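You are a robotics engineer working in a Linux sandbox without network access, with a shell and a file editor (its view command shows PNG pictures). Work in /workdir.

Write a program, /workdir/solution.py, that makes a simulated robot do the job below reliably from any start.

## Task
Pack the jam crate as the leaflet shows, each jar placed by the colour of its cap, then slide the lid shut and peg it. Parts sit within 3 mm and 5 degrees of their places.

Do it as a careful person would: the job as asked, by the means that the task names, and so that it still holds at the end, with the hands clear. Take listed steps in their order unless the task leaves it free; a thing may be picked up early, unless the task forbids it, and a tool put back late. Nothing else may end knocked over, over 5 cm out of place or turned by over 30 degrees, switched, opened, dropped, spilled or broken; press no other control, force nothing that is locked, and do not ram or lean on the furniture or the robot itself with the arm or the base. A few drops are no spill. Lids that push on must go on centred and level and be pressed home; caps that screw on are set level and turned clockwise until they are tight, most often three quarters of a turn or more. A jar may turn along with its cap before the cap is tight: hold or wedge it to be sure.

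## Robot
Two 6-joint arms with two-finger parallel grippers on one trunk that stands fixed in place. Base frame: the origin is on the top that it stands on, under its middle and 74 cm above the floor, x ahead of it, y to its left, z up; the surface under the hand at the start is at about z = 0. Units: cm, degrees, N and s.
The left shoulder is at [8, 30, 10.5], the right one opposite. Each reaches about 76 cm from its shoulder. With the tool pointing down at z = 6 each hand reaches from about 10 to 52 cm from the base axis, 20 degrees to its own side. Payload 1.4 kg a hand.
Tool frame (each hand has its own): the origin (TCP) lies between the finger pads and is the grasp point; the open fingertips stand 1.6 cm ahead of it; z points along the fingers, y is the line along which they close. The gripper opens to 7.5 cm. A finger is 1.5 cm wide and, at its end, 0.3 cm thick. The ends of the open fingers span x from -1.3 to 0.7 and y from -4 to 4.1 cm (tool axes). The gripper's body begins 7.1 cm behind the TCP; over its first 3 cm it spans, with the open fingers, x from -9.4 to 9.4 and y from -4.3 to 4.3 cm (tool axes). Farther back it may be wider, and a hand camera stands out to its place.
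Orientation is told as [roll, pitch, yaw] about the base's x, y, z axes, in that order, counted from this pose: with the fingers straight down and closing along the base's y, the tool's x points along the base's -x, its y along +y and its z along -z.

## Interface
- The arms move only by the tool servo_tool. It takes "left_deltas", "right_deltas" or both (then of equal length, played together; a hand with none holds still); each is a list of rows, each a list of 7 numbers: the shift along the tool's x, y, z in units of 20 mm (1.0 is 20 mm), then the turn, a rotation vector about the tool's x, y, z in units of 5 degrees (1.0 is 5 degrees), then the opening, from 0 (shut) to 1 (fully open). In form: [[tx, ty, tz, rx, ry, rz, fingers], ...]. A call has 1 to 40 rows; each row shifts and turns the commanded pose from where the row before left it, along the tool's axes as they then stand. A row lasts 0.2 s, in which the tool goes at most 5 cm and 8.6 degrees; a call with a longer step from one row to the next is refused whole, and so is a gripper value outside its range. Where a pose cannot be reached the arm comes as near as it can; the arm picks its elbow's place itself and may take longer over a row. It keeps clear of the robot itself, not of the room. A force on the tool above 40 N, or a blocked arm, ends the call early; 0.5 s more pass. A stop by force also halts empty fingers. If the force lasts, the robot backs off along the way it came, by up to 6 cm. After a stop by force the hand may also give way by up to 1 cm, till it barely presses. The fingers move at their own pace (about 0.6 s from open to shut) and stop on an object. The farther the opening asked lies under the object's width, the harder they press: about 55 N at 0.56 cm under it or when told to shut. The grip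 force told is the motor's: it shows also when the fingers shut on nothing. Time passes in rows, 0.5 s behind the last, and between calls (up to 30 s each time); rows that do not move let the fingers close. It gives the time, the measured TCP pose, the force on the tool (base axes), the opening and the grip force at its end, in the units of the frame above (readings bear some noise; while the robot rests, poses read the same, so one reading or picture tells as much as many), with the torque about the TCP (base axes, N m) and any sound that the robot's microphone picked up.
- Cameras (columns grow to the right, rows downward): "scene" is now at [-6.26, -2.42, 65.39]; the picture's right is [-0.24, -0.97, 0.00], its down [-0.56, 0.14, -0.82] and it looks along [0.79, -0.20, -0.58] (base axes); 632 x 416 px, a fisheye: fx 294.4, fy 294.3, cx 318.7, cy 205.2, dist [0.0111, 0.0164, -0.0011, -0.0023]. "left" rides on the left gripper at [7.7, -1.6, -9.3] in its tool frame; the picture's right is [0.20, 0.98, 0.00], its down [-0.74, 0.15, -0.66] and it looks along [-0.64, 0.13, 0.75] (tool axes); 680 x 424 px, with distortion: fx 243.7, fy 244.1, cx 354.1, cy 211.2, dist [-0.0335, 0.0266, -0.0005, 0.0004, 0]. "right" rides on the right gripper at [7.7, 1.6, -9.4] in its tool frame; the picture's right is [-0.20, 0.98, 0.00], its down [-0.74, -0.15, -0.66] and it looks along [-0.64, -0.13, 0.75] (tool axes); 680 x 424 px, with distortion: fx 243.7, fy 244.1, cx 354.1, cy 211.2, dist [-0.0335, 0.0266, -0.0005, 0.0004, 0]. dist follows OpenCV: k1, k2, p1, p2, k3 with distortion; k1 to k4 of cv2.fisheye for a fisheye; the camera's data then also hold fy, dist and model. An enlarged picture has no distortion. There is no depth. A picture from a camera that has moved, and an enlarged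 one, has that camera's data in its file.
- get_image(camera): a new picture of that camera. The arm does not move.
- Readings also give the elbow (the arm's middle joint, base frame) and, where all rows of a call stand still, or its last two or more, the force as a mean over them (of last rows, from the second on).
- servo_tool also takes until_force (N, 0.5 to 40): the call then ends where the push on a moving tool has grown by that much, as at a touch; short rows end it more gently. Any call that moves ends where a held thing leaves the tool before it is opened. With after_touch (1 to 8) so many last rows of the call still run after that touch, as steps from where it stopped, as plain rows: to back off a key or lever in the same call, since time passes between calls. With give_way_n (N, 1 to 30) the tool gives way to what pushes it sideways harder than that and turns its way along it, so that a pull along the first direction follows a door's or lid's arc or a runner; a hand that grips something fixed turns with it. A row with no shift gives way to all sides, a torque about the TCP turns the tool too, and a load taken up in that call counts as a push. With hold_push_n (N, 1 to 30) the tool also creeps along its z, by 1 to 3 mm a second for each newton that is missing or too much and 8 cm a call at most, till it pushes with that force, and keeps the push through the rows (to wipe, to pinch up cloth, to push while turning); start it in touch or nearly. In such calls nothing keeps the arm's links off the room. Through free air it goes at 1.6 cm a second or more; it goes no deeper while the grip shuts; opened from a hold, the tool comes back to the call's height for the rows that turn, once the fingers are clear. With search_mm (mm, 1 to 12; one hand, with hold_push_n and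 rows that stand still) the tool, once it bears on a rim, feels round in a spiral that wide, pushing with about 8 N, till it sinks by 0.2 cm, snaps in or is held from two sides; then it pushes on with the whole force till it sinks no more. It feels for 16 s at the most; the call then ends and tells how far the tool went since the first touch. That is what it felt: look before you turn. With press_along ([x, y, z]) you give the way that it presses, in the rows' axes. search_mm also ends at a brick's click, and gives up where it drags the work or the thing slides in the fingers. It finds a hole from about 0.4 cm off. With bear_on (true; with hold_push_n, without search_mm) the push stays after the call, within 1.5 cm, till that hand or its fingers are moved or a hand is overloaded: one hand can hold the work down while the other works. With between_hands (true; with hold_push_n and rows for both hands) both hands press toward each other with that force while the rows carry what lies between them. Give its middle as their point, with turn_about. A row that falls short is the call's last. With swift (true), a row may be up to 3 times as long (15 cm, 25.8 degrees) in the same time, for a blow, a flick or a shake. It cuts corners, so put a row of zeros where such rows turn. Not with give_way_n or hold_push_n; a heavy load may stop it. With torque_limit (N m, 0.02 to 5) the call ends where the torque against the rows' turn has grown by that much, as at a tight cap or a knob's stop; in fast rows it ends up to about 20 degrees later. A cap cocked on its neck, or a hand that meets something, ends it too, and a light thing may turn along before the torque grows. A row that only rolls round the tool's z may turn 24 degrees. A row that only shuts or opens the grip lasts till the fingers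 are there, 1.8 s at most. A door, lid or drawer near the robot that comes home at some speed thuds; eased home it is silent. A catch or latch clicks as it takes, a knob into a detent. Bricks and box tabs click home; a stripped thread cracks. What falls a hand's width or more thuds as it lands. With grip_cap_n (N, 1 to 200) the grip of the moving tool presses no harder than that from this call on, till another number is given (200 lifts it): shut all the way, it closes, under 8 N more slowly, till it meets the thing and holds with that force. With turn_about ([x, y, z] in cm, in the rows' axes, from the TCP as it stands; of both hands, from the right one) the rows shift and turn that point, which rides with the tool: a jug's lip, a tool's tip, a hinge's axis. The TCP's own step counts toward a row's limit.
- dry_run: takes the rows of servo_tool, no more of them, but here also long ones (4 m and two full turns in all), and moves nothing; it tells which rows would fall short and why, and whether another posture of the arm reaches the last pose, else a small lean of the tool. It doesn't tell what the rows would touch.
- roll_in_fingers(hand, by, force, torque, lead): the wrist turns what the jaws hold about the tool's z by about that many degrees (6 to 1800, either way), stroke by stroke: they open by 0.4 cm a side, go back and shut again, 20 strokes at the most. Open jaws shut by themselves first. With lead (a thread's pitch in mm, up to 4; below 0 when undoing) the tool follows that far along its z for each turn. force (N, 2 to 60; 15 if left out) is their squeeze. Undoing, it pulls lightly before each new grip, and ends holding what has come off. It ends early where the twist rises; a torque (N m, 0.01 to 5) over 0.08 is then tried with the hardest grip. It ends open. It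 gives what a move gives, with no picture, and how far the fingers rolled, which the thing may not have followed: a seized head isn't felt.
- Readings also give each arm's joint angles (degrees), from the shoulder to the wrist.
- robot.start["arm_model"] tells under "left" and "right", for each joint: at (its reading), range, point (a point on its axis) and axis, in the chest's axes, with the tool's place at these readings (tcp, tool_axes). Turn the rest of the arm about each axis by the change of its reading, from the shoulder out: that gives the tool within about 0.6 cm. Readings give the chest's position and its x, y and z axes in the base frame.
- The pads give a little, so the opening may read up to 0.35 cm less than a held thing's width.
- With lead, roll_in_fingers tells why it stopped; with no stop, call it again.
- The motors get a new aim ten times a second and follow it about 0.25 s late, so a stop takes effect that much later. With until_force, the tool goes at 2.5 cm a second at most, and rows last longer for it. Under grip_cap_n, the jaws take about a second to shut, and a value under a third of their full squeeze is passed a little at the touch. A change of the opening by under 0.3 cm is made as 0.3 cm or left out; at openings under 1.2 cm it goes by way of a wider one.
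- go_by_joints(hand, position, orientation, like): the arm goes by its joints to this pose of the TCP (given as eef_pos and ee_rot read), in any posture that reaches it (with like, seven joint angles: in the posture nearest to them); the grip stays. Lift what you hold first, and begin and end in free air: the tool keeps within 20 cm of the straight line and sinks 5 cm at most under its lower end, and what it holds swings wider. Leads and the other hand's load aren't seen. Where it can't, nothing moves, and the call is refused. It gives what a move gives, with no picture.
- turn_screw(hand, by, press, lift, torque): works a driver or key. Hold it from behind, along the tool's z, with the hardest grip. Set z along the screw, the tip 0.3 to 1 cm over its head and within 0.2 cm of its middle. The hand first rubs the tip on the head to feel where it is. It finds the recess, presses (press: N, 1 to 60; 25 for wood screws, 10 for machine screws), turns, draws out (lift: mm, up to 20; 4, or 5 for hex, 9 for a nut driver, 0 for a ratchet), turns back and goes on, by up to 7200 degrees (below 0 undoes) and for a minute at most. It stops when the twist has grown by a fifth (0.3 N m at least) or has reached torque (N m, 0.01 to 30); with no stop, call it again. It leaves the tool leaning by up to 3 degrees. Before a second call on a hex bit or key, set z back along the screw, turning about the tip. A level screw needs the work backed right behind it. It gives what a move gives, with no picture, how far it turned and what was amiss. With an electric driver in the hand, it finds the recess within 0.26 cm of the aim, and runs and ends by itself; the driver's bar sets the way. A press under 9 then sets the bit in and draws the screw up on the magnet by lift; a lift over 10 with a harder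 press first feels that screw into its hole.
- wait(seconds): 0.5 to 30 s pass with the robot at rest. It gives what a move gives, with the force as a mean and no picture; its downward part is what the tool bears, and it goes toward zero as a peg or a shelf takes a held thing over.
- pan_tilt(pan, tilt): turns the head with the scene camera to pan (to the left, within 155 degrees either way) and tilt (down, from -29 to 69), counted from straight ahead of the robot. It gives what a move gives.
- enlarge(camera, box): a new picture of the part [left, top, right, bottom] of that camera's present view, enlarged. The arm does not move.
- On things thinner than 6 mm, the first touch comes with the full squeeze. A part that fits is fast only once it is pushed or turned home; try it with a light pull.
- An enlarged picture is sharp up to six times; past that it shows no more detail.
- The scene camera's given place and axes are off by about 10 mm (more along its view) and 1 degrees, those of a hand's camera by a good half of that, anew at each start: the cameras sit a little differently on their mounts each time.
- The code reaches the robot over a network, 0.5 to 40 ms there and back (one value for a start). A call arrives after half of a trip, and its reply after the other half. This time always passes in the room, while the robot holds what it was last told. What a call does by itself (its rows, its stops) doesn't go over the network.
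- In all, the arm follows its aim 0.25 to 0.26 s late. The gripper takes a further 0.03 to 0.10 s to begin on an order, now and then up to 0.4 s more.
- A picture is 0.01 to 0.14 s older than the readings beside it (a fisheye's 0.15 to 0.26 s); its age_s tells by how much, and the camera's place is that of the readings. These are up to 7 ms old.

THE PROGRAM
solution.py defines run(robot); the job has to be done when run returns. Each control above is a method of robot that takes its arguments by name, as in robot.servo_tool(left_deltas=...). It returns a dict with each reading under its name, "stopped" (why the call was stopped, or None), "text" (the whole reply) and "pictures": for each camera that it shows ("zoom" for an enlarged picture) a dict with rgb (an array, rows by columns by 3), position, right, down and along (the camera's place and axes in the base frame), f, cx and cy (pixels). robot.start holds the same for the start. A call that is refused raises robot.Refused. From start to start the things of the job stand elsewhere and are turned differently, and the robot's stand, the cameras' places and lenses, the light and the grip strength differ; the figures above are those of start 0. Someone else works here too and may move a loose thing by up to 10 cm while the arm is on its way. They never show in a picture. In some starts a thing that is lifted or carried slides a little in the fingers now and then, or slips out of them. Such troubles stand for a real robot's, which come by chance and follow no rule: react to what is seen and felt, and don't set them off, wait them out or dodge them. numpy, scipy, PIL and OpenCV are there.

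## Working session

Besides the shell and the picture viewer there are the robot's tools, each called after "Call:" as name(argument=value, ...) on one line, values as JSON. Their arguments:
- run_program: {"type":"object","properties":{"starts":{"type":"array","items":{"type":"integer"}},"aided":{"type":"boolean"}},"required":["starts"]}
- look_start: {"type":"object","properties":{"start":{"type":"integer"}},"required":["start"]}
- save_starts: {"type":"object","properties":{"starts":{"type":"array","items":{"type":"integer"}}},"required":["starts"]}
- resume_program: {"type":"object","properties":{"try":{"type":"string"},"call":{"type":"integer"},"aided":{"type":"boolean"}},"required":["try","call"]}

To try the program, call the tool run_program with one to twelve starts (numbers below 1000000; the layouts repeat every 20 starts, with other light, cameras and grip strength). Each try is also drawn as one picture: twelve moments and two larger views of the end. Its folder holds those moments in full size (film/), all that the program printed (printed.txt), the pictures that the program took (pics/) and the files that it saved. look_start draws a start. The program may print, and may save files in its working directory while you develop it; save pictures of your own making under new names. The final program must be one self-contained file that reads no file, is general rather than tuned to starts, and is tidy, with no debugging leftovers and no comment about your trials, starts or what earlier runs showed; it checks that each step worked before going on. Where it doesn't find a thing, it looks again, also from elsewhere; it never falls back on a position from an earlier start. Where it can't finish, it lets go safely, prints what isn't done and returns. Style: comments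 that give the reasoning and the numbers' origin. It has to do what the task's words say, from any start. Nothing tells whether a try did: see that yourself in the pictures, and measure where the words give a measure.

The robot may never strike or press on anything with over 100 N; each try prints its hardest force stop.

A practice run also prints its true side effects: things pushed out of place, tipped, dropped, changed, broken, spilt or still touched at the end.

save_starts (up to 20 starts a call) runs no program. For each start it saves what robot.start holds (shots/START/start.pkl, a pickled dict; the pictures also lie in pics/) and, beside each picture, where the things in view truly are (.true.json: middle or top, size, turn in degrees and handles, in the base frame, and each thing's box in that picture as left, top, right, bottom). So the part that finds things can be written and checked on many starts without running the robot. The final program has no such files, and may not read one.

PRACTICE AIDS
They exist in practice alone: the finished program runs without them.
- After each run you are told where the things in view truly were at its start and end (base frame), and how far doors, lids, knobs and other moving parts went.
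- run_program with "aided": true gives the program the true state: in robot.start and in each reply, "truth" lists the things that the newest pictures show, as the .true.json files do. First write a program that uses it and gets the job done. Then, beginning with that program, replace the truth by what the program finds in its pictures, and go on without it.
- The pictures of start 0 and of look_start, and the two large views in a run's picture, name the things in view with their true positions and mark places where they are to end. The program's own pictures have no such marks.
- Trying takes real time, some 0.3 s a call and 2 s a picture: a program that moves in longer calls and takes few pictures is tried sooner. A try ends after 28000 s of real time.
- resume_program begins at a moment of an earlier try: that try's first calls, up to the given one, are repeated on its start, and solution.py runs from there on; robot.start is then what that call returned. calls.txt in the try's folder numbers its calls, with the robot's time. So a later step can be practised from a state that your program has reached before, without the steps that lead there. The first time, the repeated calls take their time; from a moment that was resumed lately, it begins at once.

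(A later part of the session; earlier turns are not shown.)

```bash
cd /workdir && cat src/h_job.py
```

```text
# ---------------------------------------------------------------- the job

# The leaflet's cells, as (cell along the crate from its closed end, side): with the open end
# to the right, red, yellow and purple go into the far row and then green, orange and blue into the near one.
# Each row's middle jar comes last, since the fingers that set an end jar down need its room.
CELLS = {"red": (-1, 1), "purple": (1, 1), "yellow": (0, 1), "green": (-1, -1), "blue": (1, -1), "orange": (0, -1)}

# Sigmas of poses: three shifts, three turns.
UPRIGHT = np.array([1.0, 1.0, 0.03, 0.1, 0.1, 3.0])  # a thing that stands about where it is thought
NUDGED = np.array([0.12, 0.12, 0, 0, 0, 0.6])  # how far rubbing parts may have pushed the crate
IN_HOLDER = [0.15, 0.15, 0.03, 0.5, 0.1, 0.6]  # a part in its holder on the tray
CREPT = [0.03, 0.01, 0.05, 0.15, 0.4, 0.05]  # how a held part may shift between two looks
PLAY = {"divider": [0.12, 0.12, 0.1, 0.5, 0.3, 1.5], "jar": [0.2, 0.2, 0.03, 0.1, 0.1, 0.01],  # a part in its place
        "lid": [0.3, 0.08, 0.05, 0.2, 0.2, 0.3], "peg": [0.06, 0.06, 0.12, 1.0, 1.0, 0.01]}

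# How a loose jar may be met, as poses and their sigmas: standing, or fallen onto the table or onto the crate.
STANDING = [flat(0, 0, TRAY_FLOOR / 2)], [0.8, 0.8, TRAY_FLOOR / 2, 0.1, 0.1, 0.01]
FALLEN = ([flat(0, 0, z, yaw) @ nudge((0, 0, 0, 0, tilt, 0)) @ pose((0, 0, -JAR_TALL / 2))
           for z in (3.5, 9.5) for tilt in (30, 60, 90) for yaw in range(0, 360, 15)], [0.8, 0.8, 0.8, 9, 9, 0.01])

PINCH_Z = JAR_TALL - 0.5  # a fallen jar is pinched this far from its foot, where the fingers stay off the glass

WORK_YAW = -90.0  # the crate is packed with its open end toward the parts tray, where the lid has room
TABLE = (8, 50, -42, 48)  # the part of the table that is searched: x from, to, y from, to
CLEAR_Z = 10.2  # carried things pass at this height, over the crate's rim and the jars


class Lost(Trouble):
    """A thing is not where it was believed to be."""


def grip_pose(x, tip_z, lean, heading=180.0):
    """The tool in a thing's frame, with the middle of its fingertips at x and tip_z."""
    return tool_pose((x, 0, tip_z), heading, lean) @ pose((-0.15, 0, -1.6))


class Part(Thing):
    """A thing to be fitted: by which arm, how it is gripped and where it belongs in the crate."""

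    def __init__(self, belief, name, shape, arm, grip, width, opening, place, holder=None):
        super().__init__(belief, name, shape)
        self.arm, self.grip, self.width, self.opening, self.release = arm, grip, width, opening, opening
        self.place, self.holder = place, holder
        self.fitted, self.source, self.resets, self.fallen = False, None, 0, False
        self.round, self.kind = bool(shape.drums), name.split()[-1]
        self.weight = {"jar": 1.0, "lid": 0.25}.get(self.kind, 0.0)
        self.radius = float(np.abs(shape.corners[:, :2]).max())
        # A part slides downward and turns about the pads; it turns less if it hangs right under them.
        self.pivot = carry(grip, (0, 0, 1.0))
        self.slide = [0.08, 0.02, 0.5, 0.4, 2.0 if self.round else 5.0, 0.1]

    @property
    def waiting(self):
        return not self.fitted and self.arm.held is not self

    @property
    def gripped(self):
        """Whether the shut fingers stand at the part's width; their pads give by about 1 mm."""
        return abs(self.arm.gap - self.width + 0.1) < 0.09 + 0.08 * self.width


class Jar(Part):
    """A jar is held by its cap, since its cell leaves no room for fingers beside the glass."""

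    def __init__(self, belief, colour, arms):
        super().__init__(belief, f"{colour} jar", jar_shape(), arms[0], grip_pose(0, JAR_TALL - 1.1, 0), 2 * CAP_RADIUS,
                         None, None)
        self.colour, self.arms = colour, arms
        self.plan_grip(inside=False)

    def plan_grip(self, inside):
        """Upright fingers across the cell's diagonal, their flaring sides toward the crate's middle, fit
        beside walls and neighbours. Coming from the tray, the left hand reaches over the rim like that only at the
        closed end; farther on it has to lean, and closes along the crate.

        A jar may slide by a centimetre while it is carried, so the grip is deep; but the glass's shoulder
        and the dividers' tops are 1.6 under the cap's top, and a leaning fingertip dips by 0.2 more.
        """
        along, side = CELLS[self.colour]
        if inside or along < 0:
            depth, lean, heading = 1.1 if inside else 1.45, 0, side * (-135 if along > 0 else -45)
        else:
            depth, lean, heading = 1.25, 20, 90
        self.arm = self.arms[inside and along > 0]
        self.grip = grip_pose(0, JAR_TALL - depth, lean, 0)
        self.opening = self.width + (0.65 if inside else 1.6)
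        self.place = flat(along * CELL_X, side * CELL_Y, FLOOR, heading)
        # Round a middle jar leaning fingers open till their backs, 0.48 thick, have its neighbours in their places.
        self.release = 2 * (CELL_X - CAP_RADIUS - 0.48) if lean and not along else self.width + 0.35


class Job:
    def __init__(self, robot):
        self.robot = robot
        belief = self.belief = Belief()
        self.head = Head(robot, belief)
        self.right, self.left = right, left = Arm(robot, belief, "right"), Arm(robot, belief, "left")
        self.crate = Thing(belief, "crate", crate_shape())
        self.parts_tray = Thing(belief, "parts tray", tray_shape(14, 13.5, 2.2), 8)
        self.jar_tray = Thing(belief, "jar tray", tray_shape(9, 13.5, 1.6), 8)
        self.long = Part(belief, "long divider", divider_shape(9, (-NOTCH_X, NOTCH_X), 2.6, DIVIDER_TALL), right,
                         grip_pose(0, DIVIDER_TALL - 2.0, 15), DIVIDER_THICK, 2.4,
                         flat(0, 0, FLOOR), flat(0, 10.5, TRAY_FLOOR))
        # A short divider is gripped off its middle, where the long one will cross it.
        self.shorts = [Part(belief, f"{n} short divider", divider_shape(5.95, (0,), 0, 2.6), right,
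                            grip_pose(2.1, DIVIDER_TALL - 1.8, 20), DIVIDER_THICK, 2.0,
                            flat(side * NOTCH_X, 0, FLOOR, -90), flat(side * 6.8, 5.0, TRAY_FLOOR))
                       for n, side in (("first", -1), ("second", 1))]
        self.jars = [Jar(belief, colour, (left, right)) for colour in CELLS]
        self.lid = Part(belief, "lid", lid_shape(), right, grip_pose(1.8, LID_THICK + 0.45, 15), 1.56, 4.0,
                        flat(CRATE_X - LID_X, 0, SILL + 0.02), flat(-2.2, -5.5, 1.8))
        self.peg = Part(belief, "peg", peg_shape(), right, grip_pose(0, PEG_TALL - 1.25, 15), 2 * HEAD_RADIUS, 4.0,
                        flat(PEG_X, 0, SILL + LID_THICK - HEAD_FOOT), flat(10.8, -6.0, TRAY_FLOOR))
        self.kit = [self.long, *self.shorts, self.lid, self.peg]
        self.steps = [[self.long], self.shorts, self.jars, [self.lid], [self.peg]]
        self.parts = sum(self.steps, [])
        self.things = [self.crate, self.parts_tray, self.jar_tray, *self.parts]
        self.working, self.slant = None, 0
        # The open fingers show how each camera sits on its mount.
        for arm in (right, left):
            arm.fingers.shape = finger_shape(arm.gap)
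            fit = self.fit(arm.fingers, arm.camera, Picture(robot.start["pictures"][arm.side]))
            if fit.share > 0.6:
                fit.accept()

    # ------------------------------------------------------------ looking

    def screens(self, camera, thing):
        """All that may stand between a camera and a thing."""
        screens = [(t.shape, t.seen_from(camera), 0.03) for t in self.things if t is not thing and t.known]
        for arm in (self.right, self.left):
            hand = arm.fingers.seen_from(camera)
            if thing is not arm.fingers:
                screens.append((finger_shape(arm.gap), hand, 0.1))
            if camera is not arm.camera:
                screens.append((arm.limbs(), hand, 0.0))
        return screens

    def fit(self, thing, camera, picture, leeway=(0,) * 6):
        return Fit(thing, camera, picture, self.screens(camera, thing), leeway)

    def match(self, thing, camera, picture):
        """Correct the belief by how a thing shows in a picture: True if seen, False if missing, None if unclear.

        Clutter alone gives a share of about 0.5, the thing itself 0.7 to 1. That a thing has moved is
        believed only where nothing else can pass for it: in the fingers, or if it is the crate.
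        """
        fit = self.fit(thing, camera, picture)
        if fit.count < 12:
            return None
        is_crate = thing is self.crate
        may_move = fit.count > 150 if is_crate else thing.parent is camera.parent
        if may_move and (fit.share < (0.9 if is_crate else 0.75) or fit.oddness > 12):
            moved = self.fit(thing, camera, picture, 6 * NUDGED if is_crate else thing.slide)
            if moved.count > 0.7 * fit.count and moved.merit > max(fit.merit + 0.05, 0.7):
                fit = moved
        if fit.share < 0.65 and fit.count > 60:
            return False
        # Half a match is not enough for the crate, which has many parallel edges.
        if fit.share < (0.74 if is_crate else 0.65) or fit.oddness > 40:
            return None
        fit.accept()
        return True

    def see(self, arm, *needed, aids=()):
        """Take a picture with a hand's camera; aids are further things that help to place that camera."""
        picture = arm.look()
        for thing in aids:
            self.match(thing, arm.camera, picture)
        for thing in needed:
            if not self.match(thing, arm.camera, picture):
                raise Lost(f"the {thing.name} is not where it should be")
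        return picture

    def close_up(self, eye, *things, margin=1.5):
        corners = np.vstack([carry(thing.pose(), thing.shape.corners) for thing in things])[:, :2]
        centre = (corners.min(0) + corners.max(0)) / 2
        return eye.look(centre, margin + max(np.linalg.norm(corners - centre, axis=1).max(), 5))

    def oversee(self, *things):
        """A second view from the head, which sees lengths that the hand's camera sees end-on."""
        picture = self.close_up(self.head, *things)
        return [self.cap_fits(thing, self.head.camera, picture) and self.match(thing, self.head.camera, picture)
                for thing in things]

    def cap_fits(self, thing, camera, picture):
        """Whether the place where a jar's cap should show has that cap's colour; other things always pass."""
        if thing not in self.jars:
            return True
        pixels = picture.pixels(carry(thing.seen_from(camera), CAP_DISC))
        return bool(picture.sample(pixels[None], coloured(picture, thing.colour)).mean() > 0.4)

    def park(self, arm):
        goal = arm.eased(tool_pose((25, 39 if arm is self.left else -39, 17), 0, 10))
        if arm.distance_to(goal) > 3:
            arm.swing(goal)

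    # ------------------------------------------------------------ searching

    def survey(self):
        """With both hands out of the way, make sure where the crate and all loose parts are."""
        self.park(self.right)
        self.park(self.left)
        self.working = None
        self.seek(self.crate, self.find_crate)
        kit, jars = ([part for part in parts if part.waiting] for parts in (self.kit, self.jars))
        for part in kit:
            self.seek(part, self.find_in_holder, self.find_in_crate, self.find_lid, self.find_with_tray)
        # The jars are sought before their tray, since they hide much of its rim.
        for jar in jars:
            self.seek(jar, self.find_in_crate, self.find_jar)
        if not self.jar_tray.known:
            self.seek(self.jar_tray, self.find_jar_tray)
        for jar in jars:
            if jar.parent is None and not jar.fallen:
                on_tray = all(np.abs(jar.seen_from(self.jar_tray)[:2, 3]) < self.jar_tray.shape.corners.max(0)[:2])
                jar.assume(None, lambda T: [T[2, 3] - TRAY_FLOOR * on_tray], [0.05])
        # What has come to rest about in its place is left to the inspection at the end of its step.
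        for part in kit + jars:
            part.fitted = part.parent is self.crate and self.misfit(part) < 2

    def seek(self, thing, *finders):
        """If a thing is not where it was last seen, search from the head, then from each hand in two directions."""
        if thing.known and self.oversee(thing)[0]:
            return
        for arm, heading in (None, 0), (self.right, 10), (self.left, -10), (self.right, 65), (self.left, -65):
            if arm is None or arm.held is None:
                thing.rest, thing.fallen = None, False
                eye = self.head if arm is None else self.peer(arm, heading)
                found = any(finder(thing, eye) for finder in finders)
                if arm is not None:
                    self.park(arm)
                if found:
                    return
        thing.rest = None
        raise Lost(f"the {thing.name} is not to be seen")

    def peer(self, arm, heading):
        """Use a hand's camera as a lookout; the large things that are known tell where it stands."""
        arm.opening = 1.0
        arm.swing(arm.eased(flat(*arm.chain.foot, 0, heading) @ tool_pose((18, 0, 19), 0, 10)))
        eye = Lookout(self.robot, arm.side, arm.camera)
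        for thing in (self.crate, self.lid):
            if thing.known:
                self.match(thing, eye.camera, eye.overview())
        return eye

    def choose(self, thing, eye, picture, parent, poses, sigmas):
        """Put a thing at that one of some poses from which it fits a picture best."""
        def merit(T):
            thing.put(parent, T, sigmas)
            fit = self.fit(thing, eye.camera, picture)
            return fit.merit * (fit.count > 30)
        thing.put(parent, max(poses, key=merit), sigmas)

    def locate(self, thing, eye, picture, least=0.7):
        """Like match, for a thing whose place was only guessed; so the picture says nothing of the camera's."""
        fit = self.fit(thing, eye.camera, picture)
        if fit.count < 30 or fit.share < least:
            thing.rest = None
            return False
        thing.loosen([30, 30, 0, 0, 0, 0 if thing.shape.drums else 60])
        fit.accept()
        return True

    def find(self, thing, eye, area, sigmas=UPRIGHT, height=0.0, least=0.7):
        """Search an area for a thing that stands flat, then make sure in a close picture which way round it is."""
        overview = eye.overview()
        poses = sweep(overview, eye.camera.pose(), thing.shape, [flat(0, 0, height, yaw) for yaw in range(0, 360, 5)], area, 4)
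        if not poses:
            return False
        self.choose(thing, eye, overview, None, poses, sigmas)
        picture = self.close_up(eye, thing, margin=3)
        self.choose(thing, eye, picture, None, [thing.rest, thing.rest @ flat(0, 0, 0, 180)], sigmas)
        return self.locate(thing, eye, picture, least)

    def find_crate(self, crate, eye):
        """It is usually between the trays."""
        return any(self.find(crate, eye, area, least=0.75) for area in ((14, 46, -16, 20), TABLE))

    def find_with_tray(self, part, eye):
        """The parts tray is sought together with all that stands in its holders, first on the right."""
        tray = self.parts_tray
        rim, untouched = tray.shape, [other for other in self.kit if other.source is None]
        for other in untouched:
            other.rest = None
        tray.shape = joined([(rim, np.eye(4))] + [(other.shape, other.holder) for other in untouched])
        try:
            found = any(self.find(tray, eye, area, least=0.6) for area in ((20, 44, -40, -10), TABLE))
        finally:
            tray.shape = rim
        for other in untouched:
            other.put(tray, other.holder, IN_HOLDER)
        return found and self.find_in_holder(part, eye)

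    def find_jar_tray(self, tray, eye):
        x, y = np.median([jar.pose()[:2, 3] for jar in self.jars], axis=0)
        return self.find(tray, eye, (x - 6, x + 6, y - 6, y + 6), least=0.6)

    def find_in_crate(self, part, eye):
        """A part that the hand has had may be in its place; the lid may be anywhere along its grooves."""
        if part.source is None:
            return False
        shifts = range(18) if part is self.lid else [0]
        picture = self.close_up(eye, self.crate, margin=1.5 + max(shifts) / 2)
        self.choose(part, eye, picture, self.crate, [flat(x, 0) @ part.place for x in shifts], PLAY[part.kind])
        # The crate's rim passes for a lid that is all but shut, but such a lid would hide the caps at the open end.
        if part is self.lid and self.lid_depth() > 8 and any(
                self.cap_fits(jar, eye.camera, picture) for jar in self.jars if CELLS[jar.colour][0] > 0):
            return False
        return (self.cap_fits(part, eye.camera, picture) and self.fit(part, eye.camera, picture).share > 0.75
                and self.match(part, eye.camera, picture))

    def find_in_holder(self, part, eye):
        part.put(self.parts_tray, part.holder, IN_HOLDER)
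        return part.known and self.match(part, eye.camera, self.close_up(eye, part))

    def find_lid(self, part, eye):
        """A dropped lid lies before the crate, perhaps on the edge of something, and is still taken by its handle."""
        area = (*TABLE[:3], self.crate.pose()[1, 3] - CRATE_X)
        return part is self.lid and part.source is not None and self.find(part, eye, area, [1, 1, 0.8, 4, 4, 3], 1.0, 0.75)

    def find_jar(self, jar, eye):
        """Find a jar anywhere on the table by its outline and its cap's colour; once one was handled, it may have fallen."""
        overview, finds = eye.overview(), []
        paint = coloured(overview, jar.colour), CAP_DISC
        for stance in [STANDING, FALLEN] if any(other.source is not None for other in self.jars) else [STANDING]:
            for T in sweep(overview, eye.camera.pose(), jar.shape, stance[0], TABLE, 3 if stance is STANDING else 8, paint):
                jar.put(None, T, stance[1])
                picture = self.close_up(eye, jar, margin=4)
                fit = self.fit(jar, eye.camera, picture)
                if fit.count > 30 and self.cap_fits(jar, eye.camera, picture):
                    finds.append((fit.merit, T, stance))
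                    if stance is STANDING and fit.share > 0.85:
                        return self.locate(jar, eye, picture)
        if not finds:
            return False
        _, T, stance = max(finds, key=lambda find: find[0])
        jar.put(None, T, stance[1])
        jar.fallen = stance is FALLEN
        return self.locate(jar, eye, self.close_up(eye, jar, margin=4))

    # ------------------------------------------------------------ bringing the crate round

    def work_place(self):
        """Where the crate can turn freely between the trays, near enough for both hands."""
        def free(point):
            gaps = [length(point) - 5.5]
            for thing in self.things:
                if thing is not self.crate and thing.parent is None and thing.known:
                    local = carry(inverse(thing.pose()), (*point, 0))[:2]
                    gaps.append(length(np.maximum(np.abs(local) - np.abs(thing.shape.corners[:, :2]).max(0), 0)))
            return min(gaps) - np.hypot(CRATE_X, CRATE_Y)
        points = [np.array([x, y]) for x in np.arange(22, 27, 0.5) for y in np.arange(-5, 9, 0.25)]
        return max(points, key=lambda point: min(free(point), 1.2) - 0.12 * length(point - (23, 2.5)))

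    def drag_plan(self, place):
        """The arm, the grip on a wall and the crate's poses that bring it farthest toward its work pose."""
        start = self.crate.pose()
        yaw, spin = yaw_of(start), wrap(WORK_YAW - yaw_of(start))
        wall_y, wall_x = (CRATE_Y + INNER_Y) / 2, (CRATE_X + INNER_X) / 2
        walls = [flat(0, wall_y), flat(0, -wall_y), flat(-wall_x, 0, 0, 90)]
        depth = 1.2 if any(jar.fitted for jar in self.jars) else 2.6  # the fingers stay over the caps
        for share in (1, 0.6, 0.3, 0):
            steps = int(np.ceil(abs(share * spin) / 20))
            poses = [flat(*start[:2, 3], 0, yaw), flat(*place, 0, yaw)]
            poses += [flat(*place, 0, yaw + share * spin * (k + 1) / steps) for k in range(steps)]
            plans = []
            for arm in [arm for arm in (self.right, self.left) if arm.held is None]:
                for wall in walls:
                    for heading in (0, 180):
                        grip = wall @ grip_pose(0, RIM - depth, 12, heading)
                        tools = [pose((0, 0, 4)) @ poses[0] @ grip] + [T @ grip for T in poses] + [pose((0, 0, 4)) @ poses[-1] @ grip]
                        plans.append((arm.room(*tools), arm, grip, poses))
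            best = max(plans, key=lambda plan: plan[0])
            if best[0] > 4:
                return best[1:]
        raise Trouble("no grip on the crate is in reach")

    def bring_crate(self):
        """Drag the crate to its work pose by one wall. Once packing has begun it may stand twice as far off."""
        slack = 2 if self.long.fitted else 1
        for _ in range(4):
            place = self.work_place()
            now = self.crate.pose()
            if length(now[:2, 3] - place) < 1.5 * slack and abs(wrap(yaw_of(now) - WORK_YAW)) < 4 * slack:
                return
            arm, grip, poses = self.drag_plan(place)
            self.view_crate(arm)
            arm.set_gap(3.2)
            arm.swing(arm.eased(pose((0, 0, 7)) @ self.crate.pose() @ grip))
            self.see(arm, self.crate)
            arm.go(arm.eased(pose((0, 0, 3.8)) @ self.crate.pose() @ grip))
            self.see(arm, self.crate)
            arm.go(self.crate.pose() @ grip, pace=1.0)
            arm.set_gap(0)
            if not 0.6 < arm.gap < 1.7:
                raise Lost("the fingers missed the crate's wall")
            self.crate.hang_on(arm)
            arm.go(*[T @ grip for T in poses[1:]], pace=1.2, learn=False)
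            self.set_crate_down()
            arm.set_gap(3.2)
            arm.go(arm.eased(pose((0, 0, 4)) @ arm.pose()), arm.eased(pose((0, 0, 7)) @ arm.pose()))
            self.see(arm, self.crate)
            self.park(arm)
        raise Trouble("the crate does not come round")

    def set_crate_down(self):
        now = self.crate.pose()
        self.crate.put(None, flat(*now[:2, 3], 0, yaw_of(now)), UPRIGHT * [0.5, 0.5, 1, 1, 1, 1])

    def view_crate(self, arm):
        """Look at the whole crate from the arm's own side."""
        centre = self.crate.pose()[:3, 3]
        heading = arm.chain.bearing(centre) + 12 * self.slant
        arm.opening = 1.0
        arm.swing(arm.eased(flat(*centre[:2], 0, heading) @ tool_pose((-7, 0, 18), 0, 15)))
        # Had the crate been moved, the hand's picture alone would pass that off as an error of the arm.
        if self.oversee(self.crate) == [False]:
            raise Lost("the crate is not where it should be")
        self.see(arm, self.crate)
```

```bash
cd /workdir && cat src/g_find.py && cat rall.sh rv.sh rx.sh x1.py debug.py && ls runs | tail -20
```

```text
# ---------------------------------------------------------------- finding things


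class Lookout:
    """A camera at rest, which gives an overview and enlarged pictures of places on the table."""

    def __init__(self, robot, name, camera):
        self.robot, self.name, self.camera = robot, name, camera
        self.wide = Picture(robot.get_image(camera=name)["pictures"][name])

    def overview(self):
        return self.wide

    def look(self, centre, radius):
        """An enlarged picture of all that stands within radius of a place on the table."""
        around = np.array(ring(radius, 0) + ring(0.8 * radius, RIM)) + [centre[0], centre[1], 0]
        pixels = self.wide.pixels(carry(inverse(self.camera.pose()), around))
        half = np.clip(np.ptp(pixels, axis=0).max(), 30, self.wide.size.min() - 2) / 2
        middle = np.clip((pixels.min(0) + pixels.max(0)) / 2, half, self.wide.size - 1 - half)
        box = [int(v) for v in (*(middle - half), *(middle + half))]
        return Picture(self.robot.enlarge(camera=self.name, box=box)["pictures"]["zoom"])


class Head(Lookout):
    """The head stays turned to the middle of the table, where one fisheye picture covers all of the work."""

    def __init__(self, robot, belief):
        robot.pan_tilt(pan=0, tilt=58)
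        robot.wait(seconds=0.5)
        super().__init__(robot, "scene", Frame(belief))
        self.mount = Frame(belief, None, self.wide.told, [0.8, 0.8, 2.0, 0.8, 0.8, 0.8])
        self.camera.put(self.mount, np.eye(4), (0,) * 6)

    def overview(self):
        return self.look((32, 0), 45)

    def look(self, centre, radius):
        # Each enlargement has a small error of its own, which stands for the lens.
        self.camera.put(self.mount, np.eye(4), [0.03, 0.03, 0.15, 0.06, 0.06, 0.06])
        return super().look(centre, radius)


def sweep(picture, camera, shape, poses, area, count, paint=None):
    """The likeliest places of a shape in an area (x from, to, y from, to), best first.

    poses are its possible ones at the origin. paint is a layer of the picture, from 0 to 1,
    and points of the shape that should fall on it.
    """
    back, found = inverse(camera), []
    # Within a tile of 12 cm the same edges stay in view; an edge counts as met within about a step.
    steps = np.arange(-6, 6.1, 0.6)
    shifts = np.array([(x, y, 0) for x in steps for y in steps])
    slides = (shifts @ back[:3, :3].T)[:, None]
    middles = [np.linspace(low + 6, high - 6, max(1, int(np.ceil((high - low) / 12))))
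               for low, high in (area[:2], area[2:])]
    for x, y, rest in product(*middles, poses):
        T = back @ flat(x, y) @ rest
        points, directions, _ = shape.samples(picture, T, 3)
        if len(points) < 12:
            continue
        thin = slice(None, None, 1 + len(points) // 110)
        _, normals = outline(picture, T, points[thin], directions[thin])
        marks = nearness(picture, carry(T, points[thin]) + slides, normals, 0.5 * picture.focus[0] / T[2, 3])
        if paint is not None:
            marks += 0.4 * picture.sample(picture.pixels(carry(T, paint[1]) + slides), paint[0]).mean(1)
        grid = marks.reshape(len(steps), -1).astype(np.float32)
        peaks = np.flatnonzero((grid == cv2.dilate(grid, np.ones((3, 3)))).ravel())
        found += [(marks[i], pose(shifts[i]) @ flat(x, y) @ rest) for i in peaks[np.argsort(-marks[peaks])[:4]]]
    best = []
    for _, T in sorted(found, key=lambda entry: -entry[0]):
        if all(length(T[:3, 3] - B[:3, 3]) > 1.5 or length(turn_of(inverse(B) @ T)) > 12 for B in best):
            best.append(T)
            if len(best) == count:
                break
    return best


# The caps' hues in degrees. Strong light clips the red channel and so raises those of orange (27) and yellow (46)
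# by up to 13; they are given half way.
CAP_HUES = {"red": 4, "orange": 32, "yellow": 53, "green": 117, "blue": 216, "purple": 284}
# Points within a cap, which have its colour from whichever side it is seen.
CAP_DISC = np.array([point for radius in (0.5, 1.2, 1.8) for point in ring(radius, JAR_TALL - 0.3, count=12)])


def coloured(picture, colour):
    """A layer that is 1 where a pixel is vivid and nearer to this cap's hue than to any other's."""
    hue, vivid, _ = cv2.split(cv2.cvtColor(picture.rgb.astype(np.float32) / 255, cv2.COLOR_RGB2HSV))
    gaps = {name: np.abs(wrap(hue - middle)) for name, middle in CAP_HUES.items()}
    own = gaps[colour] <= np.minimum(np.min(list(gaps.values()), axis=0), 35)
    return (own * np.clip((vivid - 0.25) / 0.2, 0, 1)).astype(np.float32)
#!/bin/bash
# one resuming solution for all the forced-drop states of run 026
cd /workdir
cat > e5.py <<'P'


def run(robot):
    table = {0: (510, 'orange'), 1: (519, 'orange'), 4: (183, 'red'), 5: (181, 'red'), 6: (168, 'red'), 7: (204, 'purple'), 10: (275, 'green'), 11: (273, 'green'), 8: (263, 'yellow'), 2: (411, None)}
    def gap(s):
        r = pickle.load(open(f'/workdir/runs/026_start{s}/replies.pkl', 'rb'))[table[s][0] - 1][1]
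        return sum(length(np.array(r[k]) - robot.start[k]) for k in ('left_eef_pos', 'right_eef_pos'))
    s = min(table, key=gap); n, colour = table[s]
    j = restore(robot, f'/workdir/runs/026_start{s}', n)
    rescue(j, colour + ' jar') if colour else go_on(j)
P
cat src/*.py x1.py e5.py debug.py > solution.py
#!/bin/bash
for d in "$@"; do echo "== $d"; grep -h 'PRINT\|STOPPED\|TEXT' /workdir/runs/$d*/log.txt | sed -e 's/  */ /g' | cut -c1-160; done
#!/bin/bash
cd /workdir
printf '\n\ndef run(robot):\n    j = restore(robot, "/workdir/runs/%s", %s)\n    %s\n' "$1" "$2" "$3" > e5.py
cat src/*.py x1.py e5.py debug.py > solution.py


def go_on(j, until=None, tries=3):
    for k in range(tries):
        try:
            j.recover(); j.survey()
            for p in j.parts:
                if p.name == until:
                    log(SPY.n, 'PRINT state', p.fallen, p.fitted, p.pose()[:3, 2:].T)
                    if not p.fitted: j.fit_part(p)
            if until is None: j.pack()
            log(SPY.n, 'PRINT done'); return
        except Trouble as e: log(SPY.n, 'PRINT Trouble', e)
def rescue(j, name, tries=3):
    jar = [p for p in j.jars if p.name == name][0]
    for k in range(tries):
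        try:
            j.recover(); j.survey()
            log(SPY.n, 'PRINT state', jar.fallen, jar.fitted, jar.pose()[:3, 2:].T.ravel())
            if jar.fallen: j.stand_up(jar)
            log(SPY.n, 'PRINT done', jar.fallen, jar.pose()[:3, 2:].T.ravel()); return
        except Trouble as e: log(SPY.n, 'PRINT Trouble', e)


# ---- development aids
import pickle, time as _time, os as _os
np.set_printoptions(precision=2, suppress=True, linewidth=200)
LOGF = open('log.txt', 'w')
def log(*a): print(*a, file=LOGF, flush=True)
class Spy:
    last_truth = None
    def __init__(s, robot): s._r, s.n, s.start, s.Refused, s.truth, s.replies, s.t = robot, 0, robot.start, robot.Refused, {}, [], 0
    def __getattr__(s, name):
        def call(**kw):
            r = getattr(s._r, name)(**kw); s.n += 1; s.t = r.get('time', s.t)
            if r.get('stopped'): log(s.n, 'STOPPED', r['stopped'])
            extra = [l for l in r['text'].split('\n') if any(w in l for w in ('sound', 'heard', 'thud', 'click', 'out of reach', 'microphone'))]
            if extra: log(s.n, 'TEXT', extra)
            if 'pictures' in r and r['pictures']: s.last_truth = r.get('truth')
            s.replies.append((name, {k: v for k, v in r.items() if k != 'pictures'}))
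            return r
        return call
NAMES = {'crate': 'jam crate', 'red jar': 'strawberry', 'yellow jar': 'quince', 'purple jar': 'plum', 'green jar': 'gooseberry', 'orange jar': 'apricot', 'blue jar': 'blueberry', 'lid': 'sliding lid', 'peg': 'lid peg', 'long divider': 'long div', 'first short divider': 'short div', 'second short divider': 'short div'}
def true_of(thing):
    tr = getattr(SPY, 'last_truth', None)
    if isinstance(tr, dict): tr = tr.get('things')
    c = [t for t in (tr or []) if NAMES.get(thing.name, '?') in t['name'] and 'leaflet' not in t['name']]
    mid = carry(thing.pose(), (thing.shape.corners.min(0) + thing.shape.corners.max(0)) / 2)
    return min(c, key=lambda t: length(np.array(t['centre']) - mid), default=None), mid
_Fit_init, _Fit_accept = Fit.__init__, Fit.accept
DRAWN = {}
def _init(self, thing, camera, picture, screens, leeway=(0,) * 6):
    t = _time.time(); _Fit_init(self, thing, camera, picture, screens, leeway)
    log(f'{SPY.n:4d} fit {thing.name:16s} share {self.share:.2f} n {self.count:3d} odd {self.oddness:5.1f} shift', self.shift, 'LOOSE' if np.any(leeway) else '', f'{_time.time() - t:.1f}s')
    self._pic, self._screens = picture, screens
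def _accept(self):
    _Fit_accept(self); p = self._pic
    if np.any(self.leeway): log(SPY.n, 'MOVED', self.thing.name, self.shift)
    if not hasattr(p, 'drawn'): p.drawn = cv2.resize(p.rgb[:, :, ::-1].copy(), None, fx=1.5, fy=1.5, interpolation=cv2.INTER_CUBIC); p.number = SPY.n
    P, _, _ = self.thing.shape.samples(p, self.pose, 4, self._screens)
    for u in (p.pixels(carry(self.pose, P)) + .5) * 1.5 - .5: cv2.circle(p.drawn, (int(round(u[0])), int(round(u[1]))), 1, (255, 255, 0), -1)
    cv2.imwrite(f'ov_{p.number:03d}.jpg', p.drawn)
    t, mid = true_of(self.thing)
    if t is not None and JOB and JOB[0].crate.rest is not None:
        c, _ = true_of(JOB[0].crate); rel = ''
        if c is not None and self.thing is not JOB[0].crate and JOB[0].crate.rest is not None:
            mine = carry(inverse(JOB[0].crate.pose()), mid); C = flat(*c['centre'][:2], 0, c['yaw'])
            rel = f"in crate {mine} true {carry(inverse(C), t['centre'])} yaw {t.get('yaw')} tilt {t.get('tilt')}"
        log('         ok: world err', mid - t['centre'], f"yaw err {wrap(yaw_of(self.thing.pose()) - (t.get('yaw') or 0), 180):.1f}", rel)
Fit.__init__, Fit.accept = _init, _accept
JOB = []
def probe(j, tag, *parts):
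    c, _ = true_of(j.crate); C = flat(*c['centre'][:2], 0, c['yaw']); out = []
    for p in parts:
        t, mid = true_of(p)
        if t: out.append(f"| {p.name[:3]} {(carry(inverse(C), t['centre']) - carry(p.place, (p.shape.corners.min(0) + p.shape.corners.max(0)) / 2))[:2 if 'jar' in p.name else 3]}" + (f" yaw {wrap(t['yaw'] - c['yaw'] - 90, 180)}" if 'short' in p.name else ''))
    log(SPY.n, 'PROBE', tag, 'crate', c['centre'][:2], c['yaw'], *out)
def frames_of(j):
    d = {t.name: t for t in j.things}; d.update(mount=j.head.mount, zoom=j.head.camera)
    for a in (j.left, j.right): d.update({a.side: a, a.side + 'cam': a.camera, a.side + 'fing': a.fingers})
    return d
def checkpoint(j):
    d = frames_of(j); names = {id(f): n for n, f in d.items()}; st = dict(x=j.belief.x, spread=j.belief.spread, wide=j.head.wide.__dict__, n=SPY.n, frames={})
    for n, f in d.items():
        if isinstance(f, Arm): st['frames'][n] = dict({k: v for k, v in f.__dict__.items() if k in 'load lag lag_spread angles opening aim aim_known reading gap force'.split()}, held=f.held and f.held.name)
        else: st['frames'][n] = dict({k: v for k, v in f.__dict__.items() if k in 'own rest fitted source resets grip place opening release home fallen'.split()}, parent=names.get(id(f.parent)), **({'arm': f.arm.side} if isinstance(f, Part) else {}))
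    st['working'], st['steps'] = j.working and j.working.side, len(j.steps)
    pickle.dump(st, open(f'ck_{SPY.n:03d}.pkl', 'wb'))
def restore(robot, folder, n):
    robot.start = pickle.load(open(f'{folder}/start.pkl', 'rb')); pickle.dump(robot.start, open('start.pkl', 'wb'))
    class Stub:
        start = robot.start
        pan_tilt = wait = lambda s, **k: None
        def get_image(s, camera): return s.start
    j = Job(Stub()); j.robot = j.head.robot = j.left.robot = j.right.robot = robot; st = pickle.load(open(f'{folder}/ck_{n:03d}.pkl', 'rb')); d = frames_of(j); robot.n = n
    j.belief.x, j.belief.spread = st['x'], st['spread']; j.head.wide = Picture.__new__(Picture); j.head.wide.__dict__.update(st['wide'])
    for k, v in st['frames'].items():
        d[k].__dict__.update({a: d.get(b) if a in ('parent', 'held', 'arm') else b for a, b in v.items()})
    j.working, j.steps = d.get(st.get('working')), j.steps[-st['steps']:]
    return j
def _trace(cls, name):
    f = getattr(cls, name)
    def g(self, *a, **k):
        log(f'{SPY.n:4d} t={SPY.t:.0f} >', name, *[getattr(x, 'name', getattr(x, 'side', x if np.isscalar(x) else '')) for x in a])
        if name.startswith(('fit_part', 'bring', 'recover', 'inspect')): checkpoint(self)
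        r = f(self, *a, **k)
        if name in ('sink', 'seat', 'line_up'): log('       ', name, r, 'offset', self.offset(a[0]), f'height {self.height(a[0]):.2f}')
        if name == 'inspect':
            log(SPY.n, 'INSPECT', *[f'| {p.name[:3]} {self.offset(p)[:2]} {self.misfit(p):.2f}' for p in a[0]])
            if SPY.last_truth: probe(self, 'true', *a[0], *(self.shorts + [self.long] if a[0] is self.jars else []))
        return r
    setattr(cls, name, g)
for _n in 'survey seek peer bring_crate view_crate fit_part grasp lift bring line_up try_grooves slide_shut inspect recover give_up sink seat let_go find_guides find_notch stand_up put_back'.split():
    if hasattr(Job, _n): _trace(Job, _n)
_go = Arm.go
def _g(self, *poses, **k):
    _go(self, *poses, **k); T = self.pose(); W = poses[-1]
    log(f'{SPY.n:4d} go {self.side}', W[:3, 3], 'miss', T[:3, 3] - W[:3, 3], turn_of(T @ inverse(W)), 'F', self.force, 'gap', self.gap)
Arm.go = _g
LAGS = []; _ll = Arm.learn_lag
def _l(self, lags, causes, travel):
    LAGS.append((self.side, self.held and self.held.name, lags, causes, travel, self.chain.levers(self.angles, (0, 0, 3.5)))); _ll(self, lags, causes, travel)
Arm.learn_lag = _l
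_Job_init = Job.__init__
def _ji(self, robot): _Job_init(self, robot); JOB.append(self)
Job.__init__ = _ji
_print = print
def print(*a, **k):
    if len(a) > 1 and isinstance(a[1], Exception) and not isinstance(a[1], Trouble):
        import traceback; log(SPY.n, 'PRINT EXC', traceback.format_exc())
    if 'file' not in k: _print(SPY.n, *a); log(SPY.n, 'PRINT', *a)
    else: _print(*a, **k)
_cs = Job.cap_fits
def _c(self, jar, camera, picture):
    if jar in self.jars: log(SPY.n, 'cap', jar.name, round(float(picture.sample(picture.pixels(carry(jar.seen_from(camera), CAP_DISC))[None], coloured(picture, jar.colour)).mean()), 2))
    return _cs(self, jar, camera, picture)
Job.cap_fits = _c
_run = run
def run(robot):
    global SPY
    SPY = Spy(robot); t = _time.time(); pickle.dump(robot.start, open('start.pkl', 'wb'))
    try: _run(SPY)
    finally:
        log('real time', round(_time.time() - t)); pickle.dump(SPY.replies, open('replies.pkl', 'wb')); pickle.dump(LAGS, open('lags.pkl', 'wb'))
026_start10
026_start11
026_start2
026_start3
026_start4
026_start5
026_start6
026_start7
026_start8
026_start9
027_start5
028_start5
029_start5
030_start5
031_start5
032_start5
033_start5
034_start4
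035_start0
036_start11
```

```bash
cd /workdir && cp -r src src_036 && diff src_026/h_job.py src/h_job.py; diff src_026/g_find.py src/g_find.py; diff src_026/f_arm.py src/f_arm.py
```

```text
17a18,24
> # How a loose jar may be met, as poses and their sigmas: standing, or fallen onto the table or onto the crate.
> STANDING = [flat(0, 0, TRAY_FLOOR / 2)], [0.8, 0.8, TRAY_FLOOR / 2, 0.1, 0.1, 0.01]
> FALLEN = ([flat(0, 0, z, yaw) @ nudge((0, 0, 0, 0, tilt, 0)) @ pose((0, 0, -JAR_TALL / 2))
>            for z in (3.5, 9.5) for tilt in (30, 60, 90) for yaw in range(0, 360, 15)], [0.8, 0.8, 0.8, 9, 9, 0.01])
> 
> PINCH_Z = JAR_TALL - 0.5  # a fallen jar is pinched this far from its foot, where the fingers stay off the glass
> 
39c46
<         self.fitted, self.source, self.resets = False, None, 0
---
>         self.fitted, self.source, self.resets, self.fallen = False, None, 0, False
190c197
<         if length((goal - arm.pose())[:3, 3]) > 3:
---
>         if arm.distance_to(goal) > 3:
202,203d208
<         if kit:
<             self.seek(self.parts_tray, self.find_parts_tray)
205c210
<             self.seek(part, self.find_in_holder, self.find_in_crate, self.find_lid)
---
>             self.seek(part, self.find_in_holder, self.find_in_crate, self.find_lid, self.find_with_tray)
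212c217
<             if jar.parent is None:
---
>             if jar.parent is None and not jar.fallen:
214a220,222
>         # What has come to rest about in its place is left to the inspection at the end of its step.
>         for part in kit + jars:
>             part.fitted = part.parent is self.crate and self.misfit(part) < 2
222c230
<                 thing.rest = None
---
>                 thing.rest, thing.fallen = None, False
275,280c283,289
<     def find_parts_tray(self, tray, eye):
<         """It is sought together with the parts that stand in its holders, first on the right."""
<         rim, untouched = tray.shape, [part for part in self.kit if part.source is None]
<         for part in untouched:
<             part.rest = None
<         tray.shape = joined([(rim, np.eye(4))] + [(part.shape, part.holder) for part in untouched])
---
>     def find_with_tray(self, part, eye):
>         """The parts tray is sought together with all that stands in its holders, first on the right."""
>         tray = self.parts_tray
>         rim, untouched = tray.shape, [other for other in self.kit if other.source is None]
>         for other in untouched:
>             other.rest = None
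>         tray.shape = joined([(rim, np.eye(4))] + [(other.shape, other.holder) for other in untouched])
285,287c294,296
<         for part in untouched:
<             part.put(tray, part.holder, IN_HOLDER)
<         return found
---
>         for other in untouched:
>             other.put(tray, other.holder, IN_HOLDER)
>         return found and self.find_in_holder(part, eye)
309c318
<         return self.match(part, eye.camera, self.close_up(eye, part))
---
>         return part.known and self.match(part, eye.camera, self.close_up(eye, part))
312,313c321,323
<         """A lid that lies about, perhaps on the edge of something, can still be taken by its handle."""
<         return part is self.lid and self.find(part, eye, TABLE, [1, 1, 0.8, 4, 4, 3], 1.0, 0.75)
---
>         """A dropped lid lies before the crate, perhaps on the edge of something, and is still taken by its handle."""
>         area = (*TABLE[:3], self.crate.pose()[1, 3] - CRATE_X)
>         return part is self.lid and part.source is not None and self.find(part, eye, area, [1, 1, 0.8, 4, 4, 3], 1.0, 0.75)
316,317c326,327
<         """Find a jar anywhere on the table by its outline and its cap's colour."""
<         overview = eye.overview()
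---
>         """Find a jar anywhere on the table by its outline and its cap's colour; once one was handled, it may have fallen."""
>         overview, finds = eye.overview(), []
319,324c329,343
<         for T in sweep(overview, eye.camera.pose(), jar.shape, [flat(0, 0, TRAY_FLOOR / 2)], TABLE, 3, paint):
<             jar.put(None, T, [0.8, 0.8, TRAY_FLOOR / 2, 0.1, 0.1, 0.01])
<             picture = self.close_up(eye, jar, margin=4)
<             if self.cap_fits(jar, eye.camera, picture) and self.locate(jar, eye, picture):
<                 return True
<         return False
---
>         for stance in [STANDING, FALLEN] if any(other.source is not None for other in self.jars) else [STANDING]:
>             for T in sweep(overview, eye.camera.pose(), jar.shape, stance[0], TABLE, 3 if stance is STANDING else 8, paint):
>                 jar.put(None, T, stance[1])
>                 picture = self.close_up(eye, jar, margin=4)
>                 fit = self.fit(jar, eye.camera, picture)
>                 if fit.count > 30 and self.cap_fits(jar, eye.camera, picture):
>                     finds.append((fit.merit, T, stance))
>                     if stance is STANDING and fit.share > 0.85:
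>                         return self.locate(jar, eye, picture)
>         if not finds:
>             return False
>         _, T, stance = max(finds, key=lambda find: find[0])
>         jar.put(None, T, stance[1])
>         jar.fallen = stance is FALLEN
>         return self.locate(jar, eye, self.close_up(eye, jar, margin=4))
83c83,84
< CAP_DISC = np.array([point for radius in (0.5, 1.2, 1.8) for point in ring(radius, JAR_TALL, count=12)])
---
> # Points within a cap, which have its colour from whichever side it is seen.
> CAP_DISC = np.array([point for radius in (0.5, 1.2, 1.8) for point in ring(radius, JAR_TALL - 0.3, count=12)])
57a58,60
>     def distance_to(self, T):
>         return length((T - self.pose())[:3, 3])
> 
105c108
<     def play(self, aims):
---
>     def play(self, aims, **options):
113c116
<             reply = self.robot.servo_tool(**{self.side + "_deltas": rows})
---
>             reply = self.robot.servo_tool(**{self.side + "_deltas": rows}, **options)
192c195,196
<     def set_gap(self, gap):
---
>     def set_gap(self, gap, squeeze=200):
>         """squeeze caps the grip's force in N; 200 is no cap."""
194c198
<         self.play([self.aim])
---
>         self.play([self.aim], grip_cap_n=squeeze)
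```

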